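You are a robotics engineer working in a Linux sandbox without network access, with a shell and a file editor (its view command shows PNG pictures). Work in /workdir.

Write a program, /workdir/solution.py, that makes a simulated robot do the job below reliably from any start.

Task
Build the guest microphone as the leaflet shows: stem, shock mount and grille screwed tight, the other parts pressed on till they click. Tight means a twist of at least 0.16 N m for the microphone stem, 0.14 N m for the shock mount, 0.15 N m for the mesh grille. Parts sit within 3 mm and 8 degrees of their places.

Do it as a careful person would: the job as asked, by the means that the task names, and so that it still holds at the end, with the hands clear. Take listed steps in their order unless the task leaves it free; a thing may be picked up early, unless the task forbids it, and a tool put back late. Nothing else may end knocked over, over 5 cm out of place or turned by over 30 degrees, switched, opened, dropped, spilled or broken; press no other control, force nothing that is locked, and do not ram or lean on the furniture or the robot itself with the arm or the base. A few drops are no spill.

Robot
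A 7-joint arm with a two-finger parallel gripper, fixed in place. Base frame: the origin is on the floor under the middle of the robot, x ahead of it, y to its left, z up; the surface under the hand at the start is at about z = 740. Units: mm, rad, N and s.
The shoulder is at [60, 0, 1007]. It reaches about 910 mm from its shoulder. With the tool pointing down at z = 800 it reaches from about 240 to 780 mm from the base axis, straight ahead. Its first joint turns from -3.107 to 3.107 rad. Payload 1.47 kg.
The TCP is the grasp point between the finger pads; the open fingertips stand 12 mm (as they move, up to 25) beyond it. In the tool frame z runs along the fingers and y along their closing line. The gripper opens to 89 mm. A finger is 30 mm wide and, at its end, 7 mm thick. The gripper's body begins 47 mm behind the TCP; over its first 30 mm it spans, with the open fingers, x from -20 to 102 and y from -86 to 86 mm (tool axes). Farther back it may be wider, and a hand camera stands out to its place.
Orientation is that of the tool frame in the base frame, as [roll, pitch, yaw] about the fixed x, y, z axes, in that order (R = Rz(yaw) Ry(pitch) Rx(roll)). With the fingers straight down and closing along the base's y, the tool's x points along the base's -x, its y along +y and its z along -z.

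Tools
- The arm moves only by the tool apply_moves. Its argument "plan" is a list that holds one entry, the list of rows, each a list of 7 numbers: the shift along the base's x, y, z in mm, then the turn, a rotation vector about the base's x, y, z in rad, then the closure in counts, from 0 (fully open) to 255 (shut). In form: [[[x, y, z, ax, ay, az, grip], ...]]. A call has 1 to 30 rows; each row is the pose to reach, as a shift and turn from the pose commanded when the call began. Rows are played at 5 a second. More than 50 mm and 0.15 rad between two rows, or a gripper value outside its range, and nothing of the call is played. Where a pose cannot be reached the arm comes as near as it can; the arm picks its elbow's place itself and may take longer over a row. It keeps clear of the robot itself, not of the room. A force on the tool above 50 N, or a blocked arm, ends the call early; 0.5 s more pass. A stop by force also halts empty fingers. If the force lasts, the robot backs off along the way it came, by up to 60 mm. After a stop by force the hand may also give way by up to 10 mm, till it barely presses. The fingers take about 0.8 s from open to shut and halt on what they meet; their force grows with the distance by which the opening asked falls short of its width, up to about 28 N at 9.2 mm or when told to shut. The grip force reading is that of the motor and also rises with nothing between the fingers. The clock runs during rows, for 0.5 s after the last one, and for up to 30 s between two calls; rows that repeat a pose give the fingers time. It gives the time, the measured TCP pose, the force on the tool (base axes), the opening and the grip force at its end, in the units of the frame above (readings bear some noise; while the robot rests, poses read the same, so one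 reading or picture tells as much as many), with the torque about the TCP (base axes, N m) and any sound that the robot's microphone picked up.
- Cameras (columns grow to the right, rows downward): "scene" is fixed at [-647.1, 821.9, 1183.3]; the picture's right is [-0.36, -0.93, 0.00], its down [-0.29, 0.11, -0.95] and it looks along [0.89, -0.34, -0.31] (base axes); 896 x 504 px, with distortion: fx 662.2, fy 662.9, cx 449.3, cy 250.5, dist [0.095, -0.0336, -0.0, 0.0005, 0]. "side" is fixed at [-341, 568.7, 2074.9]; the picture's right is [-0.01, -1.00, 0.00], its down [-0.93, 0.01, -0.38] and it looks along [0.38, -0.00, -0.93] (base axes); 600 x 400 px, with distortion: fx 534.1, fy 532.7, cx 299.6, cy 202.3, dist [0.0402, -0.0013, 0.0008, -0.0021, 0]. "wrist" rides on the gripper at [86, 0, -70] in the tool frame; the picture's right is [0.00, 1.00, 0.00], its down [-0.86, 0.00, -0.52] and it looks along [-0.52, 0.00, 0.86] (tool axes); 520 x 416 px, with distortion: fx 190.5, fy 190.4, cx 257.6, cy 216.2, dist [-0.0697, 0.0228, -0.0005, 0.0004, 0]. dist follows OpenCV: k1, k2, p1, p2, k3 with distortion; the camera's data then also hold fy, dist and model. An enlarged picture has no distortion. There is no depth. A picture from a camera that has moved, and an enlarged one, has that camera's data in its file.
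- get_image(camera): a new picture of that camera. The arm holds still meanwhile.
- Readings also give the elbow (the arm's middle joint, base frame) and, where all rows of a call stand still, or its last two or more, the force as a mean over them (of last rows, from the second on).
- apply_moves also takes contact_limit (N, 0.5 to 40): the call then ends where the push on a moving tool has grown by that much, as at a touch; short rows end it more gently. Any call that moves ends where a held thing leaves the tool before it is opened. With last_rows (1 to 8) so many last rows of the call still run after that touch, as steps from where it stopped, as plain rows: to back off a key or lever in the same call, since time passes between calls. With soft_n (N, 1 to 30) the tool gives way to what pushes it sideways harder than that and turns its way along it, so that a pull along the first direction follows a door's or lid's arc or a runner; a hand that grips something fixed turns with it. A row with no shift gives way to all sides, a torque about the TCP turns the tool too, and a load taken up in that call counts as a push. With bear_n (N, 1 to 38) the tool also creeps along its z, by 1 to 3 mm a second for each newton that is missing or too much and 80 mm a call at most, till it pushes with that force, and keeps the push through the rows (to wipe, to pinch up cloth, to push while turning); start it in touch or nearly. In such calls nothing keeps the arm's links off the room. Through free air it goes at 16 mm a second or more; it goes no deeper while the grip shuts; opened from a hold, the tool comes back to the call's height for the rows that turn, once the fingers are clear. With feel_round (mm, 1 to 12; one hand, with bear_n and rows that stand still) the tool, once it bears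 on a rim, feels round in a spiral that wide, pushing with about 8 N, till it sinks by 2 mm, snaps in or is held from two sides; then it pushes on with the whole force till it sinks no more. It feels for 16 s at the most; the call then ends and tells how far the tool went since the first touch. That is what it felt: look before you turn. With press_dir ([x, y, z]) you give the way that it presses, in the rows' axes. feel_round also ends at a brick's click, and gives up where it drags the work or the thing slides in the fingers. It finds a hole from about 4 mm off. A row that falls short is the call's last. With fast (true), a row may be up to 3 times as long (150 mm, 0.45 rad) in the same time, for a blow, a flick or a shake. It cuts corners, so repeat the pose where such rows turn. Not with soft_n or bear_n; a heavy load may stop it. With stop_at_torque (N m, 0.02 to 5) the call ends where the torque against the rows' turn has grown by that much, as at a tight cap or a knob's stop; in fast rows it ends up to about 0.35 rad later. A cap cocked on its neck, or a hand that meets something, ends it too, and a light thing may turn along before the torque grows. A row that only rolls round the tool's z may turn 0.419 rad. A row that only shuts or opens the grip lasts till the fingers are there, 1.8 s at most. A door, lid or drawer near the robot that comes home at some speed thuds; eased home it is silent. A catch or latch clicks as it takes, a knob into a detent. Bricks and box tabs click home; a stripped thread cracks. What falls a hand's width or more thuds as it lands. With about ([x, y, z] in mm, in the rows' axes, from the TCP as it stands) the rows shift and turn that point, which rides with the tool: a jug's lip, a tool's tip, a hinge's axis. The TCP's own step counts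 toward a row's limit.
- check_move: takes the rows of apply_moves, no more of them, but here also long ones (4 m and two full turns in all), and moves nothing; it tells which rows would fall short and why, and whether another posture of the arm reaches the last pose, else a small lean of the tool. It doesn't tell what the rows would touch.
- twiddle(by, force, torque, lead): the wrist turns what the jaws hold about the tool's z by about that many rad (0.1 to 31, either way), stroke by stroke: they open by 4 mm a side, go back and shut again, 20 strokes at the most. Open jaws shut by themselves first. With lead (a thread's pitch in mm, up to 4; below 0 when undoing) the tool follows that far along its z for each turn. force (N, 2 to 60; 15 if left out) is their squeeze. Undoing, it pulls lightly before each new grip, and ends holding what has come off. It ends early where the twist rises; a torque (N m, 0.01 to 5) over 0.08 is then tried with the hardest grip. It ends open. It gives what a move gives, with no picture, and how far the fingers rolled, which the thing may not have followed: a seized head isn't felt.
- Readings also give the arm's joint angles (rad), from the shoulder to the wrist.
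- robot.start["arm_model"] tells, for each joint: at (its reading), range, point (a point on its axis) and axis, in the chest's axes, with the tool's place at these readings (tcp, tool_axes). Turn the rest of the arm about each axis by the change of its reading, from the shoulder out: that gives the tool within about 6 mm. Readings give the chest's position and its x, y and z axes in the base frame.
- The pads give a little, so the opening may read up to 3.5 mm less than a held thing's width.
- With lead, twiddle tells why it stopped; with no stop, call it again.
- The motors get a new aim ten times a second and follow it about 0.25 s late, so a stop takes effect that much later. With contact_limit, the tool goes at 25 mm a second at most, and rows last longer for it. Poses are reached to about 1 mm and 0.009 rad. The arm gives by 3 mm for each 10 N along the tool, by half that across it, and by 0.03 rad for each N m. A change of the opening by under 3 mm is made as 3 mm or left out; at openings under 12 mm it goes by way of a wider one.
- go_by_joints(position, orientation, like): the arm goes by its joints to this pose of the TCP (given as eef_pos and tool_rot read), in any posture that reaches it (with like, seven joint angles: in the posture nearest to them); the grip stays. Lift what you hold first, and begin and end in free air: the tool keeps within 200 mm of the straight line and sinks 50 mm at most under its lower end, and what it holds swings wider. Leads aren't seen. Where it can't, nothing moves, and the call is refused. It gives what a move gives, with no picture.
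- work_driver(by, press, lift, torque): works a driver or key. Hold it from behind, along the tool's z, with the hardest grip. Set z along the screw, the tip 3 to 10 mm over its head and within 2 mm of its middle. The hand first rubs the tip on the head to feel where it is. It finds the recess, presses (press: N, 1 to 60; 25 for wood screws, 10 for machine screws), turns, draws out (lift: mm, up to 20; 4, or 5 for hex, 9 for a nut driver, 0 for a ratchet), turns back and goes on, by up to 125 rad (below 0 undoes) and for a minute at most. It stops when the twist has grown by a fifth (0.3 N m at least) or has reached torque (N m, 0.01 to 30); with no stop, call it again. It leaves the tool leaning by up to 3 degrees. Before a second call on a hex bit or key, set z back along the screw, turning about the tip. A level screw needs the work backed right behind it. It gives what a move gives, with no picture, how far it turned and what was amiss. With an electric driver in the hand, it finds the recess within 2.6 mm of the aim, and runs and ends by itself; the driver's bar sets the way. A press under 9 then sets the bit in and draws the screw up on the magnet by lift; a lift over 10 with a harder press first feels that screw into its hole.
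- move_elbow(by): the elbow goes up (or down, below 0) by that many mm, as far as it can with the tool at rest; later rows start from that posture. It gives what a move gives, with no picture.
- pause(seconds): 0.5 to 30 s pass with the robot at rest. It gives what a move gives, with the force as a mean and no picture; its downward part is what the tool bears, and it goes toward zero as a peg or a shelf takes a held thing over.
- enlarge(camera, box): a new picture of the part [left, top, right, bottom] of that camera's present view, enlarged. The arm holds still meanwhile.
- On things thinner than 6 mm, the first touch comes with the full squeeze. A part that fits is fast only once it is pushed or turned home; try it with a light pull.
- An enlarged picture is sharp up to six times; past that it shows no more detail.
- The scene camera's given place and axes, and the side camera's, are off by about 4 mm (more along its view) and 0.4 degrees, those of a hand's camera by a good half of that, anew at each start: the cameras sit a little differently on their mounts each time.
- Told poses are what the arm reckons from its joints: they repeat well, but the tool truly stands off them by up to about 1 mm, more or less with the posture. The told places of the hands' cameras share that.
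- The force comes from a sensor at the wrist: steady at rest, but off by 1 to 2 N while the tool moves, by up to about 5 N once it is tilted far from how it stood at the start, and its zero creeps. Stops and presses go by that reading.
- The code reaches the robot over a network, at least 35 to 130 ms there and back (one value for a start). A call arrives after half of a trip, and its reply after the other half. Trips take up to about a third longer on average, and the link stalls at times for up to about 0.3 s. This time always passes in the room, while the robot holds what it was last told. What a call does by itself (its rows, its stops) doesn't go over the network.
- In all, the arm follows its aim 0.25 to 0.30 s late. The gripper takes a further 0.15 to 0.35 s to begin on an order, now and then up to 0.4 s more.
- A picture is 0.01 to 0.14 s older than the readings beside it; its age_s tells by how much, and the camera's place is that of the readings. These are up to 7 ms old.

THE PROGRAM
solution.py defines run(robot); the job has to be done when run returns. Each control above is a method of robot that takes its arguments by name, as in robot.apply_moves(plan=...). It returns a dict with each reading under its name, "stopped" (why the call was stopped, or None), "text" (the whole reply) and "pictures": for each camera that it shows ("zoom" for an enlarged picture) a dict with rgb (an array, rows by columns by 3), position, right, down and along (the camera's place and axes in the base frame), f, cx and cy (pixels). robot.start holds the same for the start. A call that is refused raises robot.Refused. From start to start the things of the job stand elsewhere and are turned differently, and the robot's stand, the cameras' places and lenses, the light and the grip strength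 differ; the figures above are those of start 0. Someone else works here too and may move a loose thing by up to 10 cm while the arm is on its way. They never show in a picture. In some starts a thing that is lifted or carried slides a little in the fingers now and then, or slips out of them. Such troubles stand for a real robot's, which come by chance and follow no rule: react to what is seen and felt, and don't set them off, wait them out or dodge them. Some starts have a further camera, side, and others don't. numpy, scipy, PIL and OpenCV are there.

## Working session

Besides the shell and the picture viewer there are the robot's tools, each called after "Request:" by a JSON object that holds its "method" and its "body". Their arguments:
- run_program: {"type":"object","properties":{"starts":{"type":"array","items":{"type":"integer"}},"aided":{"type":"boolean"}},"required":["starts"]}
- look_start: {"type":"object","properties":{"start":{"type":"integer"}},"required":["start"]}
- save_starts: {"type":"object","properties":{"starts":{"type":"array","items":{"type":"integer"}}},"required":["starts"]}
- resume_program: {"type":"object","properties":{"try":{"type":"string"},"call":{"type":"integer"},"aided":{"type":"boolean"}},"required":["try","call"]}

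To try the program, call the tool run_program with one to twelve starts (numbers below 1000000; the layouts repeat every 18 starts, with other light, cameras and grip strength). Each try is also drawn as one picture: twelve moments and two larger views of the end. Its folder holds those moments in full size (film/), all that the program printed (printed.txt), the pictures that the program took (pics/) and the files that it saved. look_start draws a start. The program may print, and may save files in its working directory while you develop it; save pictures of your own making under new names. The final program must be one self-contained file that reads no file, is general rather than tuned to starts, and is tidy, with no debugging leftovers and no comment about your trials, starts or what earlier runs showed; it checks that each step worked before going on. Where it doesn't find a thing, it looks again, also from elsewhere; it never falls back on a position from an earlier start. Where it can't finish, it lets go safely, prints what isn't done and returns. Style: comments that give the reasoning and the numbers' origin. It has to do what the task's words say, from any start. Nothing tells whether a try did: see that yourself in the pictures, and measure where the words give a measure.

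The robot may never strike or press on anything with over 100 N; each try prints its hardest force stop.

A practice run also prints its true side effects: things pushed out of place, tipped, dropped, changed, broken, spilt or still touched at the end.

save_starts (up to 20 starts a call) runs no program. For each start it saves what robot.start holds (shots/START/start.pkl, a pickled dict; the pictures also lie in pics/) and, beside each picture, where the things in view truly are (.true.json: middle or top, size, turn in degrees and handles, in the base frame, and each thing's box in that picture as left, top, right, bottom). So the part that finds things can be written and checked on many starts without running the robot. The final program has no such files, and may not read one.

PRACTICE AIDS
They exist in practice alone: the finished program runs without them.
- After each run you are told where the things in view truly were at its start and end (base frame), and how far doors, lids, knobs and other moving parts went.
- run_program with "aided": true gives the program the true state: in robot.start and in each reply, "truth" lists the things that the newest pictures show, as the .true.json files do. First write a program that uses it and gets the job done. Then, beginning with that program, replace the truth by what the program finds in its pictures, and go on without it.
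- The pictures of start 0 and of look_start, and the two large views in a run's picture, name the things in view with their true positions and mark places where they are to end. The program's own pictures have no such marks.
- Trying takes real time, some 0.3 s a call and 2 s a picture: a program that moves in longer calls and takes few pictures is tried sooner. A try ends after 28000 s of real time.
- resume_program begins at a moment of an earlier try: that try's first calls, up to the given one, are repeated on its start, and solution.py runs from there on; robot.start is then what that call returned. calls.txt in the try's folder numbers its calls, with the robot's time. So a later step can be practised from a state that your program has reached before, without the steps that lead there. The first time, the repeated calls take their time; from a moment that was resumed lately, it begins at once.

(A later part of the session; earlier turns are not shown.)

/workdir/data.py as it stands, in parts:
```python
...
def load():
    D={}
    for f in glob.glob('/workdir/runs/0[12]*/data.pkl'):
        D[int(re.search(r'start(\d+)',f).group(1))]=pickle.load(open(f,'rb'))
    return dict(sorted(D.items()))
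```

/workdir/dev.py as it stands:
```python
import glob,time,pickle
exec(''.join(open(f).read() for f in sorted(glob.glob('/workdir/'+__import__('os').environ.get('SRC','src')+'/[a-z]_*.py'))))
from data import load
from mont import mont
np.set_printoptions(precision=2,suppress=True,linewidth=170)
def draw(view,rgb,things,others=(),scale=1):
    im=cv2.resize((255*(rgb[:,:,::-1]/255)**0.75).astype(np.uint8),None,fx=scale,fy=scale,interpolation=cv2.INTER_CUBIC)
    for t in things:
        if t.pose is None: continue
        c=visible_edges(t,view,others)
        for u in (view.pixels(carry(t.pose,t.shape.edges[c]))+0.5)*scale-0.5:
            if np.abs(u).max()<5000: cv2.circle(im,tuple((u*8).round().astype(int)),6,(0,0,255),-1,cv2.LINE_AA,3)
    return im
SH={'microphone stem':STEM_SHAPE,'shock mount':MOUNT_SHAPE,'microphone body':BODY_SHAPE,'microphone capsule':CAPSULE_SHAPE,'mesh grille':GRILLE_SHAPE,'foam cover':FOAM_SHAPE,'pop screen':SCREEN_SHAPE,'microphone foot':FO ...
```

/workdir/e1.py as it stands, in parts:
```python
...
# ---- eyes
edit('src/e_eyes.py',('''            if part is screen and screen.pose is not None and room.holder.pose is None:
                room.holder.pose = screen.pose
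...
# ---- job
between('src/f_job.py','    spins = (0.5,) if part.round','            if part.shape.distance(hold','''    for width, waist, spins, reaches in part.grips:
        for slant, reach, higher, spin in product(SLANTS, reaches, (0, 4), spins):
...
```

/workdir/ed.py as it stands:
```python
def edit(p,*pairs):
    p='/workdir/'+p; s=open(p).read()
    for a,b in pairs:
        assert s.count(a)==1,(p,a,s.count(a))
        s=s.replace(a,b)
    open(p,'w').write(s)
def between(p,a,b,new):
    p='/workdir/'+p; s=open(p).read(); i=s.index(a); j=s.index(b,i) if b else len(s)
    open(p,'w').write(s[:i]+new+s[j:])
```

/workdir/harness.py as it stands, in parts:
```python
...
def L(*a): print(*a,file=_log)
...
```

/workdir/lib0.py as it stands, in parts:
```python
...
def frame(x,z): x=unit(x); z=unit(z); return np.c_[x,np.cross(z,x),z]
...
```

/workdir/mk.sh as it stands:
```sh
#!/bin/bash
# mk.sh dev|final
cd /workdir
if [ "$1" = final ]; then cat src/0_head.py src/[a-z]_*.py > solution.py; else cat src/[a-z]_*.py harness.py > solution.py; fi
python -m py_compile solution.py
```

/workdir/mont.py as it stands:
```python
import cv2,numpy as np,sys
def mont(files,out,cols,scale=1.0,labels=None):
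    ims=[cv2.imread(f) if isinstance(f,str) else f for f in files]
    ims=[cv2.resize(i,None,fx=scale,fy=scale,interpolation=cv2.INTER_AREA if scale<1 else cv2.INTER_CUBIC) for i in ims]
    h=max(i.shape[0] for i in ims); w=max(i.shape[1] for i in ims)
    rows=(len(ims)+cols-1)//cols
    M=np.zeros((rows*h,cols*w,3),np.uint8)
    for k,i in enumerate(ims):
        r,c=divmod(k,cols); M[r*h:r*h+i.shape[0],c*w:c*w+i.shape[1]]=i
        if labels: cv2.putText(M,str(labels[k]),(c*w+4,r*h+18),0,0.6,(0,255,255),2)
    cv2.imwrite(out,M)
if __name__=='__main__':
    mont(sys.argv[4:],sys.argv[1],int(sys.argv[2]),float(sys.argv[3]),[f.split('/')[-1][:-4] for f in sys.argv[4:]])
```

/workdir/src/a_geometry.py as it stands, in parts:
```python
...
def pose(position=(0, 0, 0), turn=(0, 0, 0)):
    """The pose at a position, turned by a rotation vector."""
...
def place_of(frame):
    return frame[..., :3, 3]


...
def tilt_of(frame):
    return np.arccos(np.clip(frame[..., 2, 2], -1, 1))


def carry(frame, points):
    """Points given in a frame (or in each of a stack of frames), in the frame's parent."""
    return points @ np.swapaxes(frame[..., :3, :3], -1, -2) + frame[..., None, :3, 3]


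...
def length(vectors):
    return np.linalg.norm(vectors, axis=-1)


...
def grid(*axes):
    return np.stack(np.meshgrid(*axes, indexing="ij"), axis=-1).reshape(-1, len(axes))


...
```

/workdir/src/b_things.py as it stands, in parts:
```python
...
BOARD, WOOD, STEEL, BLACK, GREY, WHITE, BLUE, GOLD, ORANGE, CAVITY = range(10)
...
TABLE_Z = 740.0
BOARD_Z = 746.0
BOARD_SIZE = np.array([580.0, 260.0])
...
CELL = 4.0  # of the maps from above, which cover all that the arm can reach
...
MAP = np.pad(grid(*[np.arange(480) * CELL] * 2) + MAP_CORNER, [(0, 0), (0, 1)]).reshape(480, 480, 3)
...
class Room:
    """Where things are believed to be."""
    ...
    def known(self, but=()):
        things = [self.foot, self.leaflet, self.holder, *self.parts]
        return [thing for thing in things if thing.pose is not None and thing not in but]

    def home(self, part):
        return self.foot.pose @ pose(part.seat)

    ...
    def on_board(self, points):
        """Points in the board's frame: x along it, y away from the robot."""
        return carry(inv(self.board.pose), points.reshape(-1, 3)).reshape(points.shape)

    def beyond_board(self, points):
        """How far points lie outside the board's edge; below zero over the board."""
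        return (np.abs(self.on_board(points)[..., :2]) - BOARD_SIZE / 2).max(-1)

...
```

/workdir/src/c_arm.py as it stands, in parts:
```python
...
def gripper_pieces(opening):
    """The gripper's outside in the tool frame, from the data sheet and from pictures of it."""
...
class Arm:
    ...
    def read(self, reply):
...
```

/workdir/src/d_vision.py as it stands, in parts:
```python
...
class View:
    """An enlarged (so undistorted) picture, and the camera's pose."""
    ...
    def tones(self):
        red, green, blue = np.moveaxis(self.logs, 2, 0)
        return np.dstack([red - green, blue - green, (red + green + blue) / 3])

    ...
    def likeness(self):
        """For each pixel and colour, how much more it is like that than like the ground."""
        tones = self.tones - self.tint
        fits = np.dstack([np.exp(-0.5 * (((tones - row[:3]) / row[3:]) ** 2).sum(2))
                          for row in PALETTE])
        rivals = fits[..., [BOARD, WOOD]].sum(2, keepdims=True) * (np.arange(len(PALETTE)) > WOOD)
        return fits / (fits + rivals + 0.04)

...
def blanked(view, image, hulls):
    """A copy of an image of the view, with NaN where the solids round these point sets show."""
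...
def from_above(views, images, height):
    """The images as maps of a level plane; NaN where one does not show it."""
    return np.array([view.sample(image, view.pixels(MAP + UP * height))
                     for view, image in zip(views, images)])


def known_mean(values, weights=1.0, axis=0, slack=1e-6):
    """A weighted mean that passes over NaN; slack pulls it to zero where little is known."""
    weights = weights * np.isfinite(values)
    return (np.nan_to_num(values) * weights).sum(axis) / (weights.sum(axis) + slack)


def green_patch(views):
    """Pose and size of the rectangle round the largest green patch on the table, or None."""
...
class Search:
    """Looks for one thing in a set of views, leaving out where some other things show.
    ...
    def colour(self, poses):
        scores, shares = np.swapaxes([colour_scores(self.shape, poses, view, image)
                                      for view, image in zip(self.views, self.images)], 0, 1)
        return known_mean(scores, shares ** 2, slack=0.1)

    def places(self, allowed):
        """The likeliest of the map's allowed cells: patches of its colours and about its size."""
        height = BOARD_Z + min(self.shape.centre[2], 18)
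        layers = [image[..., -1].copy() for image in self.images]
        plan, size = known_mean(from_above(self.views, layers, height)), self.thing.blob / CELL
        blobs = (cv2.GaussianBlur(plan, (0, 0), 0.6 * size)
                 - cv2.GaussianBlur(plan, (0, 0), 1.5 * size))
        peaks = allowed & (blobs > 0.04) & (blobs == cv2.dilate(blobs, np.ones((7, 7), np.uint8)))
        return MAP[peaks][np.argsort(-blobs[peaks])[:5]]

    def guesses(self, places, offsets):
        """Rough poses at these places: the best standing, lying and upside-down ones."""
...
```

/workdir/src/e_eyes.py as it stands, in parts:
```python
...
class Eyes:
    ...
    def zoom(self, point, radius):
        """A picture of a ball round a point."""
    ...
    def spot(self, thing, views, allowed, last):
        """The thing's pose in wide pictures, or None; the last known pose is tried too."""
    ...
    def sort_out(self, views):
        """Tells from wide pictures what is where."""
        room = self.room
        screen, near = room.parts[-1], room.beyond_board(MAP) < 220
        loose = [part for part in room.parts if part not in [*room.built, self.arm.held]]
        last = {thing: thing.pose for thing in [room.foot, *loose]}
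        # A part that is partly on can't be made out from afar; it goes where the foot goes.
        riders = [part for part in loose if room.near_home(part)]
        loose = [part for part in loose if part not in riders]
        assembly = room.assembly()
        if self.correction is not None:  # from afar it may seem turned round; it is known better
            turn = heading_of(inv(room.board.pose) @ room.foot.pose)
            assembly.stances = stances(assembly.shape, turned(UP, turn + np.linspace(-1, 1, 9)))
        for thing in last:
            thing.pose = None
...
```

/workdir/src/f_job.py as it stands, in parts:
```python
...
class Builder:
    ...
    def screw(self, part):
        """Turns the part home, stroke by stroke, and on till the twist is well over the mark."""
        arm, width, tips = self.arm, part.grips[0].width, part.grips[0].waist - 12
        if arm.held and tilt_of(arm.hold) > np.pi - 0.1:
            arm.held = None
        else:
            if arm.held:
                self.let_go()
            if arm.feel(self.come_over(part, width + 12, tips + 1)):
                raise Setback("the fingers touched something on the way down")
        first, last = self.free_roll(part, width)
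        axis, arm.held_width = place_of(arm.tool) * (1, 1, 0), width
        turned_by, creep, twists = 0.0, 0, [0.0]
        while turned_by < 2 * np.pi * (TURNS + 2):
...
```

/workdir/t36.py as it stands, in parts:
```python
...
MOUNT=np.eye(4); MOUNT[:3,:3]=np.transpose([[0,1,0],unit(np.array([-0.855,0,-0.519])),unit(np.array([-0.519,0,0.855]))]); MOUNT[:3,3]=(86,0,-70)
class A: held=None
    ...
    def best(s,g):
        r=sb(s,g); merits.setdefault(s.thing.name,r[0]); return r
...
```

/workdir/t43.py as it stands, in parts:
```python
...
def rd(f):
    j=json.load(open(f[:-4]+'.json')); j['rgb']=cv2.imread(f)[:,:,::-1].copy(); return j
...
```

```bash
cd /workdir && awk '/^screw mesh grille cpu=121/,/^SETBACK/' runs/079_start315/log.txt | cut -c1-200 | sed 's/ q=\[[^]]*\]//' | head -60; python mont.py v/m.jpg 4 0.5 runs/079_start315/o/00{07,08,11,12,15,16,19,20}_survey.jpg
```

```text
screw mesh grille cpu=121
  #234 t=1173.0 n=1 [  0.     0.     0.     0.     0.     0.   103.15]  -> [292.9, 500.9, 987.2] w=53.1 F=[-0.1, -2.0, -0.3] Mz=0.01  
  #235 t=1175.2 n=8 [ -0.    -0.     0.    -0.    -0.     2.9  103.15]  -> [293.9, 499.2, 987.8] w=53.1 F=[0.0, -2.2, -0.2] Mz=0.01  
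  #236 t=1176.4 n=3 [ -0.    -0.     0.    -0.    -0.     1.18 103.15]  -> [293.8, 499.1, 987.0] w=53.1 F=[-0.3, -1.9, -0.5] Mz=0.01  
  #237 t=1177.6 n=3 [ -0.8    1.8  -24.44   0.01   0.    -0.   103.15]  -> [292.7, 501.0, 962.8] w=53.1 F=[-0.3, -2.0, -0.4] Mz=0.01  
  #238 t=1179.5 n=1 [  0.   0.   0.   0.   0.   0. 255.]  -> [291.4, 502.4, 963.7] w=42.0 F=[-2.4, 0.4, 0.8] Mz=-0.07  
  #239 t=1183.0 n=8 [  0.     0.    -0.46   0.     0.    -2.9  255.  ] {'stop_at_torque': 0.08} -> [295.5, 502.5, 964.8] w=42.0 F=[3.3, 3.6, 0.1] Mz=0.04 
  #240 t=1185.0 n=7 [  0.     0.    -0.4    0.     0.    -2.53 255.  ] {'stop_at_torque': 0.08} -> [296.7, 496.6, 963.2] w=42.0 F=[1.4, -11.6, 3.2] Mz=0.03 q=[ 1.29  0.28 -0.19  1.7   0.05  1.17  2.65
  #241 t=1186.6 n=1 [  0.     0.     0.     0.     0.     0.   103.15]  -> [296.4, 497.1, 962.9] w=53.1 F=[-0.1, -2.0, -0.2] Mz=0.01  
  #242 t=1188.8 n=8 [ -0.    -0.     0.    -0.    -0.     2.9  103.15]  -> [292.9, 501.1, 961.9] w=53.1 F=[-0.2, -1.7, -0.4] Mz=0.03  
  #243 t=1190.8 n=7 [ -0.    -0.     0.    -0.    -0.     2.52 103.15]  -> [293.6, 500.3, 962.0] w=53.1 F=[-0.1, -1.9, 0.1] Mz=0.01  
  #244 t=1192.0 n=3 [ -0.6    0.6   -0.3    0.    -0.     0.   103.15]  -> [292.6, 501.4, 962.1] w=53.1 F=[0.0, -2.0, -0.2] Mz=0.01  
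  #245 t=1193.7 n=1 [  0.   0.   0.   0.   0.   0. 255.]  -> [295.6, 499.5, 962.8] w=42.0 F=[2.2, -4.5, 1.6] Mz=0.03  
  #246 t=1196.0 n=8 [  0.     0.    -0.46   0.     0.    -2.9  255.  ] {'stop_at_torque': 0.08} -> [296.1, 500.5, 962.4] w=42.0 F=[4.9, -2.6, 0.1] Mz=0.03
  #247 t=1198.0 n=7 [  0.     0.    -0.4    0.     0.    -2.51 255.  ] {'stop_at_torque': 0.08} -> [296.2, 499.5, 962.1] w=42.0 F=[3.3, -6.1, 1.4] Mz=0.03
  #248 t=1199.5 n=1 [  0.     0.     0.     0.     0.     0.   103.15]  -> [296.1, 499.6, 962.2] w=53.1 F=[0.0, -1.7, -0.3] Mz=0.01  
  #249 t=1201.7 n=8 [ -0.    -0.     0.    -0.    -0.     2.9  103.15]  -> [292.9, 501.0, 960.7] w=53.1 F=[-0.3, -1.7, -0.2] Mz=0.0  
  #250 t=1203.7 n=7 [ -0.    -0.     0.    -0.    -0.     2.52 103.15]  -> [292.8, 501.1, 960.8] w=53.1 F=[-0.3, -1.3, -0.5] Mz=0.01  
  #251 t=1204.9 n=3 [  0.2   -0.2    0.04  -0.     0.    -0.   103.15]  -> [292.9, 501.1, 960.8] w=53.1 F=[0.0, -1.7, -0.3] Mz=0.01  
  #252 t=1206.8 n=1 [  0.   0.   0.   0.   0.   0. 255.]  -> [295.3, 499.6, 961.9] w=42.3 F=[1.9, -4.7, 1.1] Mz=-0.02  
  #253 t=1210.3 n=8 [  0.     0.    -0.46   0.     0.    -2.9  255.  ] {'stop_at_torque': 0.08} -> [296.5, 500.5, 961.4] w=42.3 F=[4.3, -1.6, 0.4] Mz=0.04
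  #254 t=1216.1 n=26 [  0.     0.    -0.4    0.     0.    -2.52 255.  ] {'stop_at_torque': 0.08} -> [296.0, 499.3, 960.9] w=42.3 F=[2.0, -7.0, 1.9] Mz=0.03 q=[ 1.24  0.28 -0.12  1.7   0.03  1.16  2.65
  #255 t=1217.9 n=1 [  0.     0.     0.     0.     0.     0.   103.15]  -> [296.1, 499.1, 960.9] w=53.1 F=[-0.2, -1.5, -0.5] Mz=0.01  
  #256 t=1220.1 n=8 [ -0.    -0.     0.    -0.    -0.     2.9  103.15]  -> [293.1, 501.3, 959.8] w=53.1 F=[-0.2, -1.6, -0.6] Mz=0.01  
  #257 t=1222.2 n=7 [ -0.    -0.     0.    -0.    -0.     2.53 103.15]  -> [293.3, 500.8, 959.7] w=53.1 F=[-0.4, -1.7, -0.3] Mz=0.0  
  #258 t=1223.4 n=3 [ -0.3    0.1    0.27   0.     0.    -0.   103.15]  -> [292.8, 501.0, 959.9] w=53.1 F=[0.1, -1.6, -0.4] Mz=0.01  
  #259 t=1225.1 n=1 [  0.   0.   0.   0.   0.   0. 255.]  -> [294.8, 499.4, 960.4] w=42.3 F=[2.3, -3.8, 0.1] Mz=-0.02  
  #260 t=1231.8 n=29 [  0.     0.    -0.46   0.     0.    -2.9  255.  ] {'stop_at_torque': 0.08} -> [295.6, 501.4, 960.1] w=42.3 F=[1.3, -1.7, -0.4] Mz=-0.08 q=[ 0.91  0.29  0.26  1.7  -0.09  1.15 -0.
  #261 t=1232.6 n=1 [  0.     0.    -0.01   0.     0.    -0.04 255.  ]  -> [295.7, 501.5, 960.1] w=42.3 F=[0.7, -1.8, -0.6] Mz=0.11  
  #262 t=1233.4 n=1 [  0.     0.    -0.01   0.     0.    -0.04 255.  ]  -> [295.6, 501.3, 960.1] w=42.3 F=[2.5, -1.0, -0.4] Mz=0.13  
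  #263 t=1234.2 n=1 [  0.     0.    -0.01   0.     0.    -0.04 255.  ]  -> [295.7, 501.4, 960.1] w=42.3 F=[1.0, -1.6, -0.4] Mz=0.14  
  #264 t=1234.9 n=1 [  0.     0.    -0.01   0.     0.    -0.04 255.  ]  -> [295.7, 501.4, 960.1] w=42.3 F=[1.3, -1.1, -0.5] Mz=0.18  
  #265 t=1235.7 n=1 [  0.     0.    -0.01   0.     0.    -0.04 255.  ]  -> [295.8, 501.3, 960.1] w=42.3 F=[1.2, -1.1, -0.3] Mz=0.2  
  #266 t=1236.5 n=1 [  0.     0.    -0.01   0.     0.    -0.04 255.  ]  -> [295.7, 501.2, 960.1] w=42.3 F=[2.4, -0.2, -0.4] Mz=0.19  
  #267 t=1237.3 n=1 [  0.     0.    -0.01   0.     0.    -0.04 255.  ]  -> [295.8, 501.1, 960.1] w=42.3 F=[2.0, -0.3, -0.5] Mz=0.18  
  #268 t=1238.1 n=1 [  0.     0.    -0.01   0.     0.    -0.04 255.  ]  -> [295.7, 501.1, 960.1] w=42.3 F=[2.4, -0.1, -0.6] Mz=0.23  
  #269 t=1238.9 n=1 [  0.     0.    -0.01   0.     0.    -0.04 255.  ]  -> [295.9, 501.2, 960.1] w=42.3 F=[1.2, -0.9, -0.5] Mz=0.24  
  #270 t=1240.0 n=1 [  0.     0.     0.     0.     0.     0.   103.15]  -> [294.8, 500.8, 960.0] w=52.5 F=[0.0, -1.6, -0.6] Mz=0.01  
  #271 t=1241.4 n=4 [ -0.85   0.1   69.99   0.     0.     0.   103.15]  -> [294.6, 501.3, 1030.3] w=52.5 F=[-0.1, -1.5, -0.3] Mz=0.01  
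  check False 0.25 pic 272 mesh grille c=[291.7 508.2 944.5] tilt=0.0 err=[-4.3  8.2 -0.5] true tilt=0
SETBACK in advance: it is not to be seen on its place
```

View /workdir/v/m.jpg

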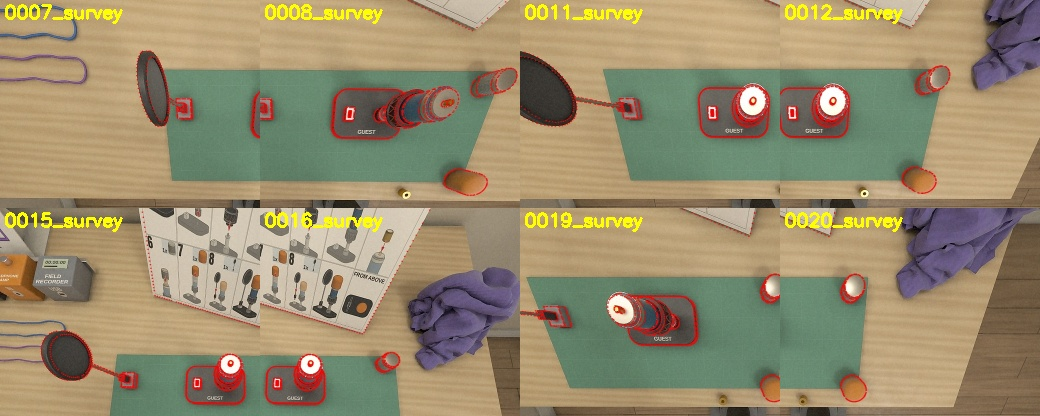

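```bash
cd /workdir && ls runs/079_start315/pics | grep png | head -30 | tr '\n' ' '; head -20 t36.py; cat > t57.py <<'EOF'
from t43 import *
d='runs/079_start315'
zs=sorted(glob.glob(d+'/pics/*zoom.png')); print(len(zs))
R=pickle.load(open(d+'/o/0120_room.pkl','rb'))
room=Room(); room.board.pose=R['poses']['work board']
for t in [room.foot,room.leaflet,room.holder,*room.parts]: t.pose=R['poses'].get(t.name)
room.built=room.parts[:3]; cap=room.parts[3]; true=cap.pose; c=cap.centre; cap.pose=None
def mk(f,tint=None):
    j=rd(f); v=View(j,tint); v.rgb=j['rgb']; v.tool=v.frame@inv(MOUNT); v.frame=v.frame@pose((-1.53,.92,-6.67))
    v.logs=blanked(v,v.logs,[carry(v.tool,p) for p in gripper_pieces(12)]); return v
tint=np.median(np.concatenate([v.tones[v.green] for v in map(mk,zs[:8])]),0)
near=room.beyond_board(MAP)<220
for k in (0,12,20,31,39):
    vs=[mk(f,tint) for f in zs[k:k+8]]
    s=Search(cap,vs,room,left_out=room.known())
    layers=[im[...,-1].copy() for im in s.images]
    plan=known_mean(from_above(vs,layers,BOARD_Z+11)); size=cap.blob/CELL
    blobs=cv2.GaussianBlur(plan,(0,0),0.6*size)-cv2.GaussianBlur(plan,(0,0),1.5*size)
    peaks=near&(blobs>0.04)&(blobs==cv2.dilate(blobs,np.ones((7,7),np.uint8)))
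    P=MAP[peaks][np.argsort(-blobs[peaks])]; B=-np.sort(-blobs[peaks])
    i=np.argmin(length(P[:,:2]-c[:2]))
    print(k,'rank',i,'of',len(P),'dist',length(P[i,:2]-c[:2]).round(),'blob',B[i].round(2),'top',B[:7],room.on_board(P[:7])[:,:2].round().tolist(),'true merit',s.best([true])[0])
    if k==0: cv2.imwrite('v/m.jpg',cv2.resize((plan[190:400,220:440].clip(0,1)*255).astype(np.uint8),None,fx=4,fy=4,interpolation=0))
EOF
python t57.py
```

```text
537_scene.png 538_wrist.png 542_zoom.png 543_zoom.png 546_zoom.png 547_zoom.png 550_zoom.png 551_zoom.png 554_zoom.png 555_zoom.png 558_zoom.png 561_zoom.png 566_zoom.png 570_zoom.png 575_zoom.png 576_zoom.png 579_zoom.png 580_zoom.png 583_zoom.png 584_zoom.png 587_zoom.png 588_zoom.png 593_zoom.png 594_zoom.png 597_zoom.png 598_zoom.png 601_zoom.png 602_zoom.png 605_zoom.png 606_zoom.png """replay of first surveys: python t36.py RUNGLOB [verbose part]"""
from dev import *
import json,os,re,sys
def vec(s): return np.array([float(x) for x in re.split(r'[ ,]+',s.strip()) if x])
MOUNT=np.eye(4); MOUNT[:3,:3]=np.transpose([[0,1,0],unit(np.array([-0.855,0,-0.519])),unit(np.array([-0.519,0,0.855]))]); MOUNT[:3,3]=(86,0,-70)
class A: held=None
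def setup(d,first=0):
    T=open(d+'/log.txt').read()
    corr=pose(vec(re.search(r'correction \[(.*?)\]',T)[1])[:3])
    head=T[:T.index('correction')]
    truth={}
    for m in re.finditer(r'  = (.*?) c=\[(.*?)\] tilt=[\d.]+(?: err=\[(.*?)\] true tilt=(\d+))?(?: yaw=(.*?)/)?',head):
        if m[3]: truth[m[1]]=(vec(m[2])-vec(m[3]),int(m[4]),m[5])
    views=[]
    for f in sorted(glob.glob(d+'/pics/*zoom.png'))[first:]:
        j=json.load(open(f[:-4]+'.json'))
        if j['f']>400: break
        j['rgb']=cv2.imread(f)[:,:,::-1]; v=View(j); v.rgb=j['rgb']
        tool=v.frame@inv(MOUNT); v.frame=v.frame@corr
        v.logs=blanked(v,v.logs,[carry(tool,p) for p in gripper_pieces(89)]); views.append(v)
86
0 rank 3 of 78 dist 1.0 blob 0.22 top [0.31 0.3  0.26 0.22 0.19 0.19 0.16] [[-402.0, 327.0], [17.0, -199.0], [113.0, -199.0], [139.0, -162.0], [-40.0, -199.0], [-73.0, -199.0], [181.0, -199.0]] true merit 1.0771694522620083
12 rank 3 of 79 dist 5.0 blob 0.24 top [0.29 0.26 0.25 0.24 0.22 0.2  0.19] [[-402.0, 310.0], [181.0, -204.0], [88.0, -196.0], [136.0, -159.0], [198.0, -193.0], [122.0, -236.0], [-144.0, -196.0]] true merit 1.16781319715815
20 rank 6 of 82 dist 5.0 blob 0.21 top [0.3  0.27 0.26 0.25 0.24 0.22 0.21] [[-402.0, 327.0], [74.0, -329.0], [-85.0, -199.0], [-48.0, -196.0], [23.0, -193.0], [116.0, -349.0], [141.0, -159.0]] true merit 0.9812402952798224
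31 rank 3 of 72 dist 5.0 blob 0.19 top [0.27 0.22 0.21 0.19 0.19 0.17 0.14] [[54.0, -196.0], [173.0, -196.0], [218.0, -343.0], [136.0, -159.0], [-51.0, -199.0], [-167.0, -196.0], [142.0, -267.0]] true merit 0.9255399909483378
39 rank 2 of 82 dist 1.0 blob 0.26 top [0.35 0.28 0.26 0.24 0.19 0.19 0.18] [[228.0, 308.0], [-400.0, 329.0], [139.0, -162.0], [167.0, -196.0], [300.0, -193.0], [57.0, -199.0], [-425.0, 304.0]] true merit 1.0088185602556243
```

```bash
cd /workdir && cat >> t57.py <<'EOF'
    offsets = grid(*[np.linspace(-1, 1, 5)] * 2, [0]) * cap.blob
    for p in P[:7]:
        g=s.guesses([p],offsets)
        print('    ',room.on_board(p)[:2].round(),[(round(float(s.colour(x[None])[0]),2),round(np.degrees(tilt_of(x))/90),round(s.best([x])[0],2)) for x in g])
EOF
python t57.py | cut -c1-200
```

```text
86
0 rank 3 of 78 dist 1.0 blob 0.22 top [0.31 0.3  0.26 0.22 0.19 0.19 0.16] [[-402.0, 327.0], [17.0, -199.0], [113.0, -199.0], [139.0, -162.0], [-40.0, -199.0], [-73.0, -199.0], [181.0, -199.0]] true m
     [-402.  327.] []
     [  17. -199.] []
     [ 113. -199.] []
     [ 139. -162.] [(0.4, 1, np.float64(0.74)), (0.35, 1, np.float64(0.7)), (0.43, 2, np.float64(1.08)), (0.31, 0, np.float64(0.78))]
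     [ -40. -199.] []
     [ -73. -199.] []
     [ 181. -199.] []
12 rank 3 of 79 dist 5.0 blob 0.24 top [0.29 0.26 0.25 0.24 0.22 0.2  0.19] [[-402.0, 310.0], [181.0, -204.0], [88.0, -196.0], [136.0, -159.0], [198.0, -193.0], [122.0, -236.0], [-144.0, -196.0]] true
     [-402.  310.] []
     [ 181. -204.] []
     [  88. -196.] []
     [ 136. -159.] [(0.48, 1, np.float64(0.67)), (0.43, 1, np.float64(0.78)), (0.54, 2, np.float64(1.16)), (0.4, 0, np.float64(0.76))]
     [ 198. -193.] []
     [ 122. -236.] []
     [-144. -196.] []
20 rank 6 of 82 dist 5.0 blob 0.21 top [0.3  0.27 0.26 0.25 0.24 0.22 0.21] [[-402.0, 327.0], [74.0, -329.0], [-85.0, -199.0], [-48.0, -196.0], [23.0, -193.0], [116.0, -349.0], [141.0, -159.0]] true m
     [-402.  327.] []
     [  74. -329.] []
     [ -85. -199.] []
     [ -48. -196.] []
     [  23. -193.] []
     [ 116. -349.] []
     [ 141. -159.] [(0.41, 2, np.float64(0.99)), (0.35, 1, np.float64(0.67)), (0.34, 1, np.float64(0.75)), (0.33, 0, np.float64(0.77)), (0.3, 0, np.float64(0.74))]
31 rank 3 of 72 dist 5.0 blob 0.19 top [0.27 0.22 0.21 0.19 0.19 0.17 0.14] [[54.0, -196.0], [173.0, -196.0], [218.0, -343.0], [136.0, -159.0], [-51.0, -199.0], [-167.0, -196.0], [142.0, -267.0]] true
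     [  54. -196.] []
     [ 173. -196.] []
     [ 218. -343.] []
     [ 136. -159.] [(0.28, 1, np.float64(0.54)), (0.26, 1, np.float64(0.69)), (0.28, 0, np.float64(0.72))]
     [ -51. -199.] []
     [-167. -196.] []
     [ 142. -267.] []
39 rank 2 of 82 dist 1.0 blob 0.26 top [0.35 0.28 0.26 0.24 0.19 0.19 0.18] [[228.0, 308.0], [-400.0, 329.0], [139.0, -162.0], [167.0, -196.0], [300.0, -193.0], [57.0, -199.0], [-425.0, 304.0]] true m
     [228. 308.] []
     [-400.  329.] []
     [ 139. -162.] [(0.5, 1, np.float64(0.83)), (0.52, 1, np.float64(0.81)), (0.55, 2, np.float64(1.01)), (0.35, 0, np.float64(0.73))]
     [ 167. -196.] []
     [ 300. -193.] []
     [  57. -199.] []
     [-425.  304.] []
```

```bash
cd /workdir && cat > t58.py <<'EOF'
from t43 import *
seen=set()
for d in sorted(glob.glob('runs/07[1678]_start*')):
    s=int(d.split('start')[1])%18
    if s in seen: continue
    seen.add(s)
    zs=sorted(glob.glob(d+'/pics/*zoom.png'))[:8]
    vs=[]
    for f in zs:
        j=rd(f); v=View(j); v.tool=v.frame@inv(MOUNT); v.logs=blanked(v,v.logs,[carry(v.tool,p) for p in gripper_pieces(89)]); vs.append(v)
    tint=np.median(np.concatenate([v.tones[v.green] for v in vs]),0)
    for v in vs: v.tint=tint
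    room=Room(); room.board.pose=green_patch(vs)[0]
    m=known_mean(from_above(vs,[v.likeness[...,WOOD].copy() for v in vs],TABLE_Z)); L=room.on_board(MAP)
    out=[]
    for x in (-200,0,200):
        ys=np.arange(-136,-300,-4); pr=np.array([m[(np.abs(L[...,0]-x)<60)&(np.abs(L[...,1]-y)<2.5)].mean() for y in ys])
        out.append(ys[np.argmax(pr<0.4*pr[:8].max())])
    print(s,d,out,flush=True)
EOF
python t58.py
```

```text
9 runs/071_start153 [np.int64(-220), np.int64(-216), np.int64(-208)]
10 runs/071_start154 [np.int64(-220), np.int64(-192), np.int64(-212)]
11 runs/071_start155 [np.int64(-232), np.int64(-196), np.int64(-224)]
12 runs/071_start156 [np.int64(-224), np.int64(-220), np.int64(-220)]
13 runs/071_start157 [np.int64(-228), np.int64(-228), np.int64(-196)]
14 runs/071_start158 [np.int64(-220), np.int64(-216), np.int64(-192)]
1 runs/071_start163 [np.int64(-216), np.int64(-200), np.int64(-216)]
15 runs/076_start159 [np.int64(-220), np.int64(-196), np.int64(-212)]
16 runs/076_start160 [np.int64(-224), np.int64(-196), np.int64(-196)]
17 runs/076_start161 [np.int64(-224), np.int64(-212), np.int64(-196)]
0 runs/076_start162 [np.int64(-216), np.int64(-212), np.int64(-192)]
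2 runs/076_start164 [np.int64(-208), np.int64(-196), np.int64(-196)]
3 runs/076_start165 [np.int64(-216), np.int64(-216), np.int64(-216)]
4 runs/077_start166 [np.int64(-224), np.int64(-220), np.int64(-192)]
5 runs/077_start167 [np.int64(-220), np.int64(-196), np.int64(-216)]
6 runs/077_start168 [np.int64(-212), np.int64(-212), np.int64(-192)]
7 runs/077_start169 [np.int64(-224), np.int64(-220), np.int64(-196)]
8 runs/077_start170 [np.int64(-220), np.int64(-200), np.int64(-196)]
```

```bash
cd /workdir && sed -n 20,60p t36.py; cat > t59.py <<'EOF'
from t43 import *
d='runs/079_start315'
zs=sorted(glob.glob(d+'/pics/*zoom.png'))
R=pickle.load(open(d+'/o/0120_room.pkl','rb'))
room=Room(); room.board.pose=R['poses']['work board']
for t in [room.foot,room.leaflet,room.holder,*room.parts]: t.pose=R['poses'].get(t.name)
room.built=room.parts[:3]; cap=room.parts[3]; true=cap.pose; c=cap.centre; cap.pose=None; room.parts[4].pose=None
def mk(f,tint=None):
    j=rd(f); v=View(j,tint); v.rgb=j['rgb']; v.tool=v.frame@inv(MOUNT); v.frame=v.frame@pose((-1.53,.92,-6.67))
    v.logs=blanked(v,v.logs,[carry(v.tool,p) for p in gripper_pieces(35)]); return v
tint=np.median(np.concatenate([v.tones[v.green] for v in map(mk,zs[:8])]),0)
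near=room.beyond_board(MAP)<220
e=Eyes.__new__(Eyes); e.room=room
for k in (0,12,20,31,39):
    vs=[mk(f,tint) for f in zs[k:k+8]]
    s=Search(cap,vs,room,left_out=room.known()); P=s.places(near); t0=time.time()
    f=e.spot(cap,vs,near,None)
    print(k,np.argmin(length(P[:,:2]-c[:2])),length(P[:,:2]-c[:2]).min().round(),f is not None and (place_of(f)-place_of(true)).round(),round(time.time()-t0,1))
EOF
python t59.py; cat > /tmp/e.py <<'EOF'
from ed import *
edit('src/d_vision.py',('''        return MAP[peaks][np.argsort(-blobs[peaks])[:5]]''','''        return MAP[peaks][np.argsort(-blobs[peaks])[:14]]  # the table's edge makes half a dozen'''))
EOF
PYTHONPATH=. python /tmp/e.py; python t59.py
```

```text
        v.logs=blanked(v,v.logs,[carry(tool,p) for p in gripper_pieces(89)]); views.append(v)
    views=views[-8:]
    e=Eyes.__new__(Eyes); e.room=Room(); e.arm=A(); e.correction=corr
    e.room.board.pose=green_patch(views)[0]
    e.tint=np.median(np.concatenate([v.tones[v.green] for v in views]),0)
    for v in views: v.tint=e.tint
    c,_,yaw=truth['microphone foot']; e.room.foot.pose=pose((c[0],c[1],746),UP*np.radians(float(yaw)))
    fit_edges(e.room.board,views,5*LEVEL_SPREAD,[e.room.foot])
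    return e,views,truth
def one(d):
    try: e,views,truth=setup(d)
    except Exception as x: return d,'skip '+repr(x)[:60],0
    merits={}; sp=Eyes.spot; sb=Search.best
    def best(s,g):
        r=sb(s,g); merits.setdefault(s.thing.name,r[0]); return r
    Search.best=best
    try: e.sort_out(views)
    except Setback as x: print(d,x)
    Search.best=sb
    out=[]
    for p in e.room.parts:
        if p.name not in truth: continue
        err=999 if p.pose is None else length(p.centre-truth[p.name][0])
        dt=0 if p.pose is None else abs(np.degrees(tilt_of(p.pose))-truth[p.name][1])
        out.append((p.name,round(float(merits.get(p.name,0)),2),round(float(err),1),round(float(dt))))
    return d,out,1
if __name__=='__main__':
    from multiprocessing import Pool
    ds=[d for g in sys.argv[1].split(',') for d in sorted(glob.glob('runs/'+g)) if os.path.exists(d+'/log.txt')]
    R=Pool(2).map(one,ds); allm={}
    for d,out,ok in R:
        if not ok: print(d,out); continue
        bad=[o for o in out if o[2]>10 or o[3]>25]
        if bad: print(d,bad)
        for o in out: allm.setdefault(o[0],[]).append(o[1:])
    for k,v in allm.items():
        v=np.array(v); g=v[:,1]<=10; print(k,len(v),'good',g.sum(),'merit',np.percentile(v[g,0],[0,10,50]),'err',np.percentile(v[g,1],[50,90]))
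0 2 36.0 [-175.  144.  -15.] 1.2
12 4 5.0 [-0.  2.  2.] 1.6
20 3 178.0 False 1.0
31 3 1.0 [-2.  2.  0.] 1.5
39 3 1.0 [-0. -0. -1.] 1.3
0 5 5.0 [-0.  2.  0.] 2.2
12 4 5.0 [-0.  2.  2.] 2.5
20 5 1.0 [1. 1. 1.] 2.6
31 3 1.0 [-2.  2.  0.] 2.8
39 3 1.0 [-0. -0. -1.] 2.4
```

```bash
cd /workdir && time timeout 570 python t36.py '071_*,076_*,077_*,069_*' 2>&1 | tail -15
```

```text
runs/071_start153 [('shock mount', 0.82, 437.6, 94)]
runs/077_start171 [('shock mount', 1.0, 375.5, 94)]
microphone stem 28 good 28 merit [0.94 0.96 1.  ] err [3.05 5.74]
shock mount 28 good 26 merit [0.98 1.1  1.18] err [2.4  3.25]
microphone body 28 good 28 merit [0.8  0.91 1.06] err [2.3 3.1]
microphone capsule 28 good 28 merit [0.73 0.91 1.05] err [2.25 3.09]
mesh grille 28 good 28 merit [0.86 0.89 0.99] err [2.75 3.63]
foam cover 28 good 28 merit [0.94 1.01 1.14] err [2.75 4.  ]
pop screen 28 good 28 merit [0.63 0.68 0.78] err [2.35 4.49]
real	7m36.708s
user	13m42.871s
sys	0m2.569s
```

```bash
cd /workdir && SRC=src_bak13 python t36.py '071_start153,077_start171' 2>&1 | head -5; grep -n "mount" runs/077_start171/log.txt | grep -v "^.*check" | head -20 | cut -c1-170;  grep -n "mount" runs/071_start153/log.txt | grep -v "^.*check" | head -20 | cut -c1-170
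```

```text
runs/071_start153 [('shock mount', 0.82, 437.6, 94)]
runs/077_start171 [('shock mount', 1.0, 375.5, 94)]
microphone stem 2 good 2 merit [0.94 0.94 0.95] err [4.5  5.06]
Traceback (most recent call last):
  File "/workdir/t36.py", line 56, in <module>
13:  spot 1.01 0.96 shock mount c=[106.9 354.4 769.3] tilt=115.9 err=[-122.1 -354.6    3.3] true tilt=22
29:  spot 1.00 0.81 shock mount c=[109.5 353.1 769.5] tilt=115.9 err=[-119.5 -355.9    3.5] true tilt=22
36:  = shock mount c=[109.5 353.1 769.5] tilt=115.9 err=[-119.5 -355.9    3.5] true tilt=22
117:  #104 t=193.1 n=29 [  0.     0.    -0.58   0.     0.    -2.9  255.  ] {'stop_at_torque': 0.08} -> [292.2, 507.4, 792.2] w=29.6 F=[-0.6, 0.5, 0.5] Mz=-0.06 q=[ 0.59  
129:advance shock mount cpu=45
130:inspect shock mount cpu=45
136:  inspect False 0.34 shock mount c=[109.5 353.1 775.2] tilt=115.9 err=[-119.5 -355.9    9.2] true tilt=22
147:  spot 1.11 0.89 shock mount c=[243.7 216.8 767.9] tilt=115.5 err=[  14.7 -492.2    1.9] true tilt=22
153:  = shock mount c=[243.7 216.8 767.9] tilt=115.5 err=[  14.7 -492.2    1.9] true tilt=22
160:inspect shock mount cpu=68
164:  inspect False 0.20 shock mount c=[243.7 216.8 767.9] tilt=115.5 err=[  14.7 -492.2    1.9] true tilt=22
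165:inspect shock mount cpu=70
170:  inspect False 0.32 shock mount c=[290.9 507.7 850.5] tilt=0.0 err=[  61.9 -201.3   84.5] true tilt=22
181:  spot 0.77 0.76 shock mount c=[235.8 711.2 774. ] tilt=89.4 err=[6.8 2.2 8. ] true tilt=22
187:  = shock mount c=[235.8 711.2 774. ] tilt=89.4 err=[6.8 2.2 8. ] true tilt=22
194:inspect shock mount cpu=93
198:  inspect True 1.20 shock mount c=[228.4 710.4 767.4] tilt=22.2 err=[-0.6  1.4  1.4] true tilt=22
199:pick shock mount cpu=95
200:approach shock mount cpu=95
209:  way_in shock mount wanted=76 got=0 at [-158.  136.   27.]
13:  spot 0.77 0.92 shock mount c=[237.6 708.7 775.7] tilt=92.3 err=[ 8.6 -0.3  9.7] true tilt=22
29:  spot 0.95 0.94 shock mount c=[112.8 348.8 768.9] tilt=115.9 err=[-116.2 -360.2    2.9] true tilt=22
36:  = shock mount c=[112.8 348.8 768.9] tilt=115.9 err=[-116.2 -360.2    2.9] true tilt=22
120:  #107 t=204.9 n=29 [  0.     0.    -0.58   0.     0.    -2.9  255.  ] {'stop_at_torque': 0.08} -> [291.3, 505.9, 792.9] w=29.6 F=[-1.4, 0.3, -0.2] Mz=-0.13 q=[ 0.62 
130:advance shock mount cpu=48
131:inspect shock mount cpu=48
138:  inspect False 0.18 shock mount c=[112.8 348.8 775.3] tilt=115.9 err=[-116.2 -360.2    9.3] true tilt=22
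150:  spot 0.72 0.99 shock mount c=[230.8 710.5 770.2] tilt=11.7 err=[1.8 1.5 4.2] true tilt=22
156:  = shock mount c=[230.8 710.5 770.2] tilt=11.7 err=[1.8 1.5 4.2] true tilt=22
163:inspect shock mount cpu=72
167:  inspect True 1.30 shock mount c=[229.1 708.5 767.1] tilt=22.0 err=[ 0.1 -0.5  1.1] true tilt=22
168:pick shock mount cpu=74
169:approach shock mount cpu=74
178:  way_in shock mount wanted=77 got=0 at [-160.  137.   27.]
181:insert shock mount cpu=76
183:  hold True H0=0.77 H1=0.77 pic 167 moved [-0.63 -0.29 -0.45 -0.04 -0.32  0.03] shock mount c=[297.1 516.6 901.8] tilt=0.2 err=[-0.9  0.6  1.8] true tilt=0 tool err [
188:  hold True H0=0.75 H1=0.75 pic 171 moved [-0.3  -0.13 -0.29 -0.04 -0.02  0.03] shock mount c=[292.3 504.9 867.5] tilt=0.1 err=[-0.7 -0.1  1.5] true tilt=0 tool err [
200:screw shock mount cpu=78
235:  #216 t=392.9 n=29 [  0.     0.    -0.58   0.     0.    -2.9  255.  ] {'stop_at_torque': 0.08} -> [292.1, 505.8, 857.3] w=57.6 F=[0.0, -0.8, -0.2] Mz=-0.11 q=[ 1.04 
359:  = shock mount c=[293.1 504.6 846. ] tilt=0.0 err=[ 1.1 -0.4 -0. ] true tilt=0
```

```bash
cd /workdir && cat > /tmp/e.py <<'EOF'
from ed import *
edit('src/d_vision.py',('''[:14]]  # the table's edge makes half a dozen''','''[:8]]'''))
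edit('src/e_eyes.py',('''        screen, near = room.parts[-1], room.beyond_board(MAP) < 220
''','''        screen, near = room.parts[-1], room.beyond_board(MAP) < 220
        # The table ends 62 mm before the board, and the dark floor there could pass for a part.
        near &= room.on_board(MAP)[..., 1] > -BOARD_SIZE[1] / 2 - 54
'''))
edit('src/f_job.py',('''        if arm.held and tilt_of(arm.hold) > np.pi - 0.1:
            arm.held = None
''','''        aside = length((place_of(arm.tool) - place_of(self.room.home(part)))[:2])
        if arm.held and tilt_of(arm.hold) > np.pi - 0.1 and aside < 4:  # the hand is on its axis
            arm.held = None
'''))
EOF
PYTHONPATH=. python /tmp/e.py; sed -i 's/^near=room.beyond_board(MAP)<220/near=(room.beyond_board(MAP)<220)\&(room.on_board(MAP)[...,1]>-184)/' t59.py; python t59.py; python t36.py '071_start153,077_start171' 2>&1 | head -8
cat > t60.py <<'EOF'
import glob,re,numpy as np
num=lambda s:np.array([float(x) for x in re.findall(r'-?\d+\.?\d*',s)])
rows=[]
for f in sorted(glob.glob('runs/0[67]*/log.txt')):
    L=open(f).read().split('\n'); last=None; seat=None; slant=None
    for i,l in enumerate(L):
        m=re.search(r'-> (\[[^]]*\]) w=',l)
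        if m: last=num(m[1])
        if l.startswith('  approach slant'): slant=int(re.search(r'slant=(-?\d+)',l)[1])
        m=re.match(r'  check True .*(microphone foot|microphone stem|microphone body|microphone capsule|shock mount) c=(\[[^]]*\])',l)
        if m and 'foot' not in m[1]: seat=num(m[2])
        if l.startswith('screw') and L[i-1].startswith('  inserted') and slant==0 and 'stem' not in l:
            rows.append((round(float(np.linalg.norm((last-seat)[:2])),1),f[5:-8],l[:18]))
a=np.array([r[0] for r in rows]); print(len(a),np.percentile(a,[50,80,90,95,99])); print(sorted(rows)[-8:])
EOF
python t60.py
```

```text
0 2 5.0 [-0.  2.  0.] 1.6
12 3 5.0 [-0.  2.  2.] 2.0
20 2 1.0 [1. 1. 1.] 2.5
31 2 1.0 [-2.  2.  0.] 2.3
39 3 1.0 [-0. -0. -1.] 1.7
runs/071_start153 [('shock mount', 0.77, 7.2, 70)]
runs/077_start171 [('shock mount', 0.76, 12.3, 70)]
microphone stem 2 good 2 merit [0.94 0.94 0.95] err [4.5  5.06]
shock mount 2 good 1 merit [0.77 0.77 0.77] err [7.2 7.2]
microphone body 2 good 2 merit [1.1  1.1  1.11] err [2.85 2.89]
microphone capsule 2 good 2 merit [0.79 0.8  0.85] err [3.9  4.14]
mesh grille 2 good 2 merit [0.96 0.96 0.96] err [3.4  3.64]
foam cover 2 good 2 merit [1.09 1.1  1.12] err [3.8  3.96]
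152 [0.9   1.4   1.8   2.145 3.447]
[(2.2, '060_start89', 'screw mesh grille '), (2.2, '069_start152', 'screw shock mount '), (2.2, '077_start167', 'screw mesh grille '), (2.5, '071_start155', 'screw shock mount '), (2.8, '061_start101', 'screw mesh grille '), (3.3, '077_start169', 'screw mesh grille '), (3.6, '060_start97', 'screw mesh grille '), (7.4, '079_start315', 'screw mesh grille ')]
```

```bash
cd /workdir && (timeout 570 python t55.py 20 40 012345 1 > /tmp/a.txt 2>&1 &) ; timeout 570 python t55.py 40 60 012345 02 > /tmp/b.txt 2>&1; sleep 3; cat /tmp/a.txt /tmp/b.txt
```

```text
20 microphone capsule 1 X [-235.   -1.   18.] air 17
23 microphone stem 1 X [-300.  124.   14.] air 30
('microphone stem', 1) {'S': 16, 'X': 1, 'P1S': 3}
('shock mount', 1) {'S': 20}
('microphone body', 1) {'S': 19, 'P1S': 1}
('microphone capsule', 1) {'X': 1, 'S': 18, 'P1S': 1}
('mesh grille', 1) {'S': 20}
('foam cover', 1) {'S': 20}
42 foam cover 0 X [-285.  107.   35.] air 18
46 shock mount 2 X [-289.  144.   28.] air 30
46 microphone body 0 X [-280.   95.   54.] air 14
47 foam cover 0 X [-287.   96.   35.] air 12
52 mesh grille 0 X [-275.  136.   28.] air 30
54 microphone body 0 X [-280.  121.   54.] air 30
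55 microphone stem 0 X [-284.   89.   41.] air 19
55 mesh grille 0 X [-293.   91.   28.] air 22
58 foam cover 0 X [-265.  127.   35.] air 29
('microphone stem', 0) {'S': 19, 'X': 1}
('microphone stem', 2) {'P1S': 20}
('shock mount', 0) {'S': 20}
('shock mount', 2) {'P1S': 19, 'X': 1}
('microphone body', 0) {'S': 18, 'X': 2}
('microphone body', 2) {'P1S': 20}
('microphone capsule', 0) {'S': 20}
('microphone capsule', 2) {'P1S': 20}
('mesh grille', 0) {'S': 18, 'X': 2}
('mesh grille', 2) {'P1S': 20}
('foam cover', 0) {'S': 17, 'X': 3}
('foam cover', 2) {'P1S': 20}
```

```bash
cd /workdir && cat src/0_head.py src/a_geometry.py; ./mk.sh final; awk 'length>100{print FILENAME": "FNR}' src/*.py; python -m pyflakes solution.py 2>&1 | head; wc -l solution.py; cat runs/078_start319/printed.txt runs/078_start313/printed.txt
```

```text
"""Builds the guest microphone on its foot, in the order of the leaflet.

Stem and shock mount are screwed on, body and capsule pressed on, the grille is screwed over
them, and last the foam cover and the pop screen are pressed on.

All things are found with the hand's camera, by fitting models of their shapes and colours to its
pictures. Each part is looked at closely, taken with a hold that also reaches its place, measured
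in the fingers against what it goes on, and lowered by touch. A screwed part is done when the wrist
feels its twist, a pressed one when its click is heard, and either only once it is seen on its
place. After a setback the part is looked for anew and tried again.

Units are mm, rad, N and N m, in the robot's base frame.
"""

from collections import Counter, namedtuple
from contextlib import suppress
from copy import copy
from dataclasses import dataclass
from functools import cached_property
from itertools import product

import cv2
import numpy as np
from numpy.linalg import inv
from scipy.spatial.transform import Rotation


class Setback(Exception):
    """A step did not work out; the caller may look again and retry."""


class Cramped(Setback):
    """The arm stopped short of the robot's own body."""


class Slipped(Setback):
    """The part has left the fingers."""


# ----------------------------------------------------------------------------------------------
# Poses: 4 x 4 matrices in mm, one or a stack of them
# ----------------------------------------------------------------------------------------------

EX, EY, UP = np.eye(3)


def pose(position=(0, 0, 0), turn=(0, 0, 0)):
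    """The pose at a position, turned by a rotation vector."""
    position, turn = np.broadcast_arrays(np.asarray(position, float), np.asarray(turn, float))
    result = np.zeros(position.shape[:-1] + (4, 4))
    matrices = Rotation.from_rotvec(np.array(turn).reshape(-1, 3)).as_matrix()
    result[..., :3, :3] = matrices.reshape(turn.shape + (3,))
    result[..., :3, 3] = position
    result[..., 3, 3] = 1
    return result


def turned(axis, angles):
    return pose(turn=np.multiply.outer(angles, axis))


def shifted(frame, shift):
    return pose(shift) @ frame


def place_of(frame):
    return frame[..., :3, 3]


def axis_of(frame):
    return frame[..., :3, 2]


def heading_of(frame):
    return np.arctan2(frame[..., 1, 0], frame[..., 0, 0])


def tilt_of(frame):
    return np.arccos(np.clip(frame[..., 2, 2], -1, 1))


def carry(frame, points):
    """Points given in a frame (or in each of a stack of frames), in the frame's parent."""
    return points @ np.swapaxes(frame[..., :3, :3], -1, -2) + frame[..., None, :3, 3]


def step_between(start, end):
    """Shift and rotation vector, in the base's axes, that lead from one pose to another."""
    turn = end[..., :3, :3] @ np.swapaxes(start[..., :3, :3], -1, -2)
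    vector = Rotation.from_matrix(turn.reshape(-1, 3, 3)).as_rotvec().reshape(turn.shape[:-1])
    return np.concatenate([place_of(end) - place_of(start), vector], axis=-1)


def stepped(start, step):
    result = pose(turn=step[..., 3:]) @ start
    result[..., :3, 3] = place_of(start) + step[..., :3]
    return result


def length(vectors):
    return np.linalg.norm(vectors, axis=-1)


def unit(vectors):
    return vectors / np.maximum(length(vectors), 1e-9)[..., None]


def wrapped(angles):
    return (angles + np.pi) % (2 * np.pi) - np.pi


def full_circle(count):
    return np.arange(count) * 2 * np.pi / count


def grid(*axes):
    return np.stack(np.meshgrid(*axes, indexing="ij"), axis=-1).reshape(-1, len(axes))


def midpoints(span, spacing):
    """Evenly spread fractions of a span, about one for each spacing."""
    count = max(1, round(span / spacing))
    return (np.arange(count) + 0.5) / count
src/b_things.py: 248
python3.13: No module named pyflakes
1941 solution.py
microphone stem: it slipped out of the fingers
mesh grille: the pads no longer feel it
The microphone is built.
foam cover: the fingers closed to 44 mm instead of on it
The microphone is built.
```

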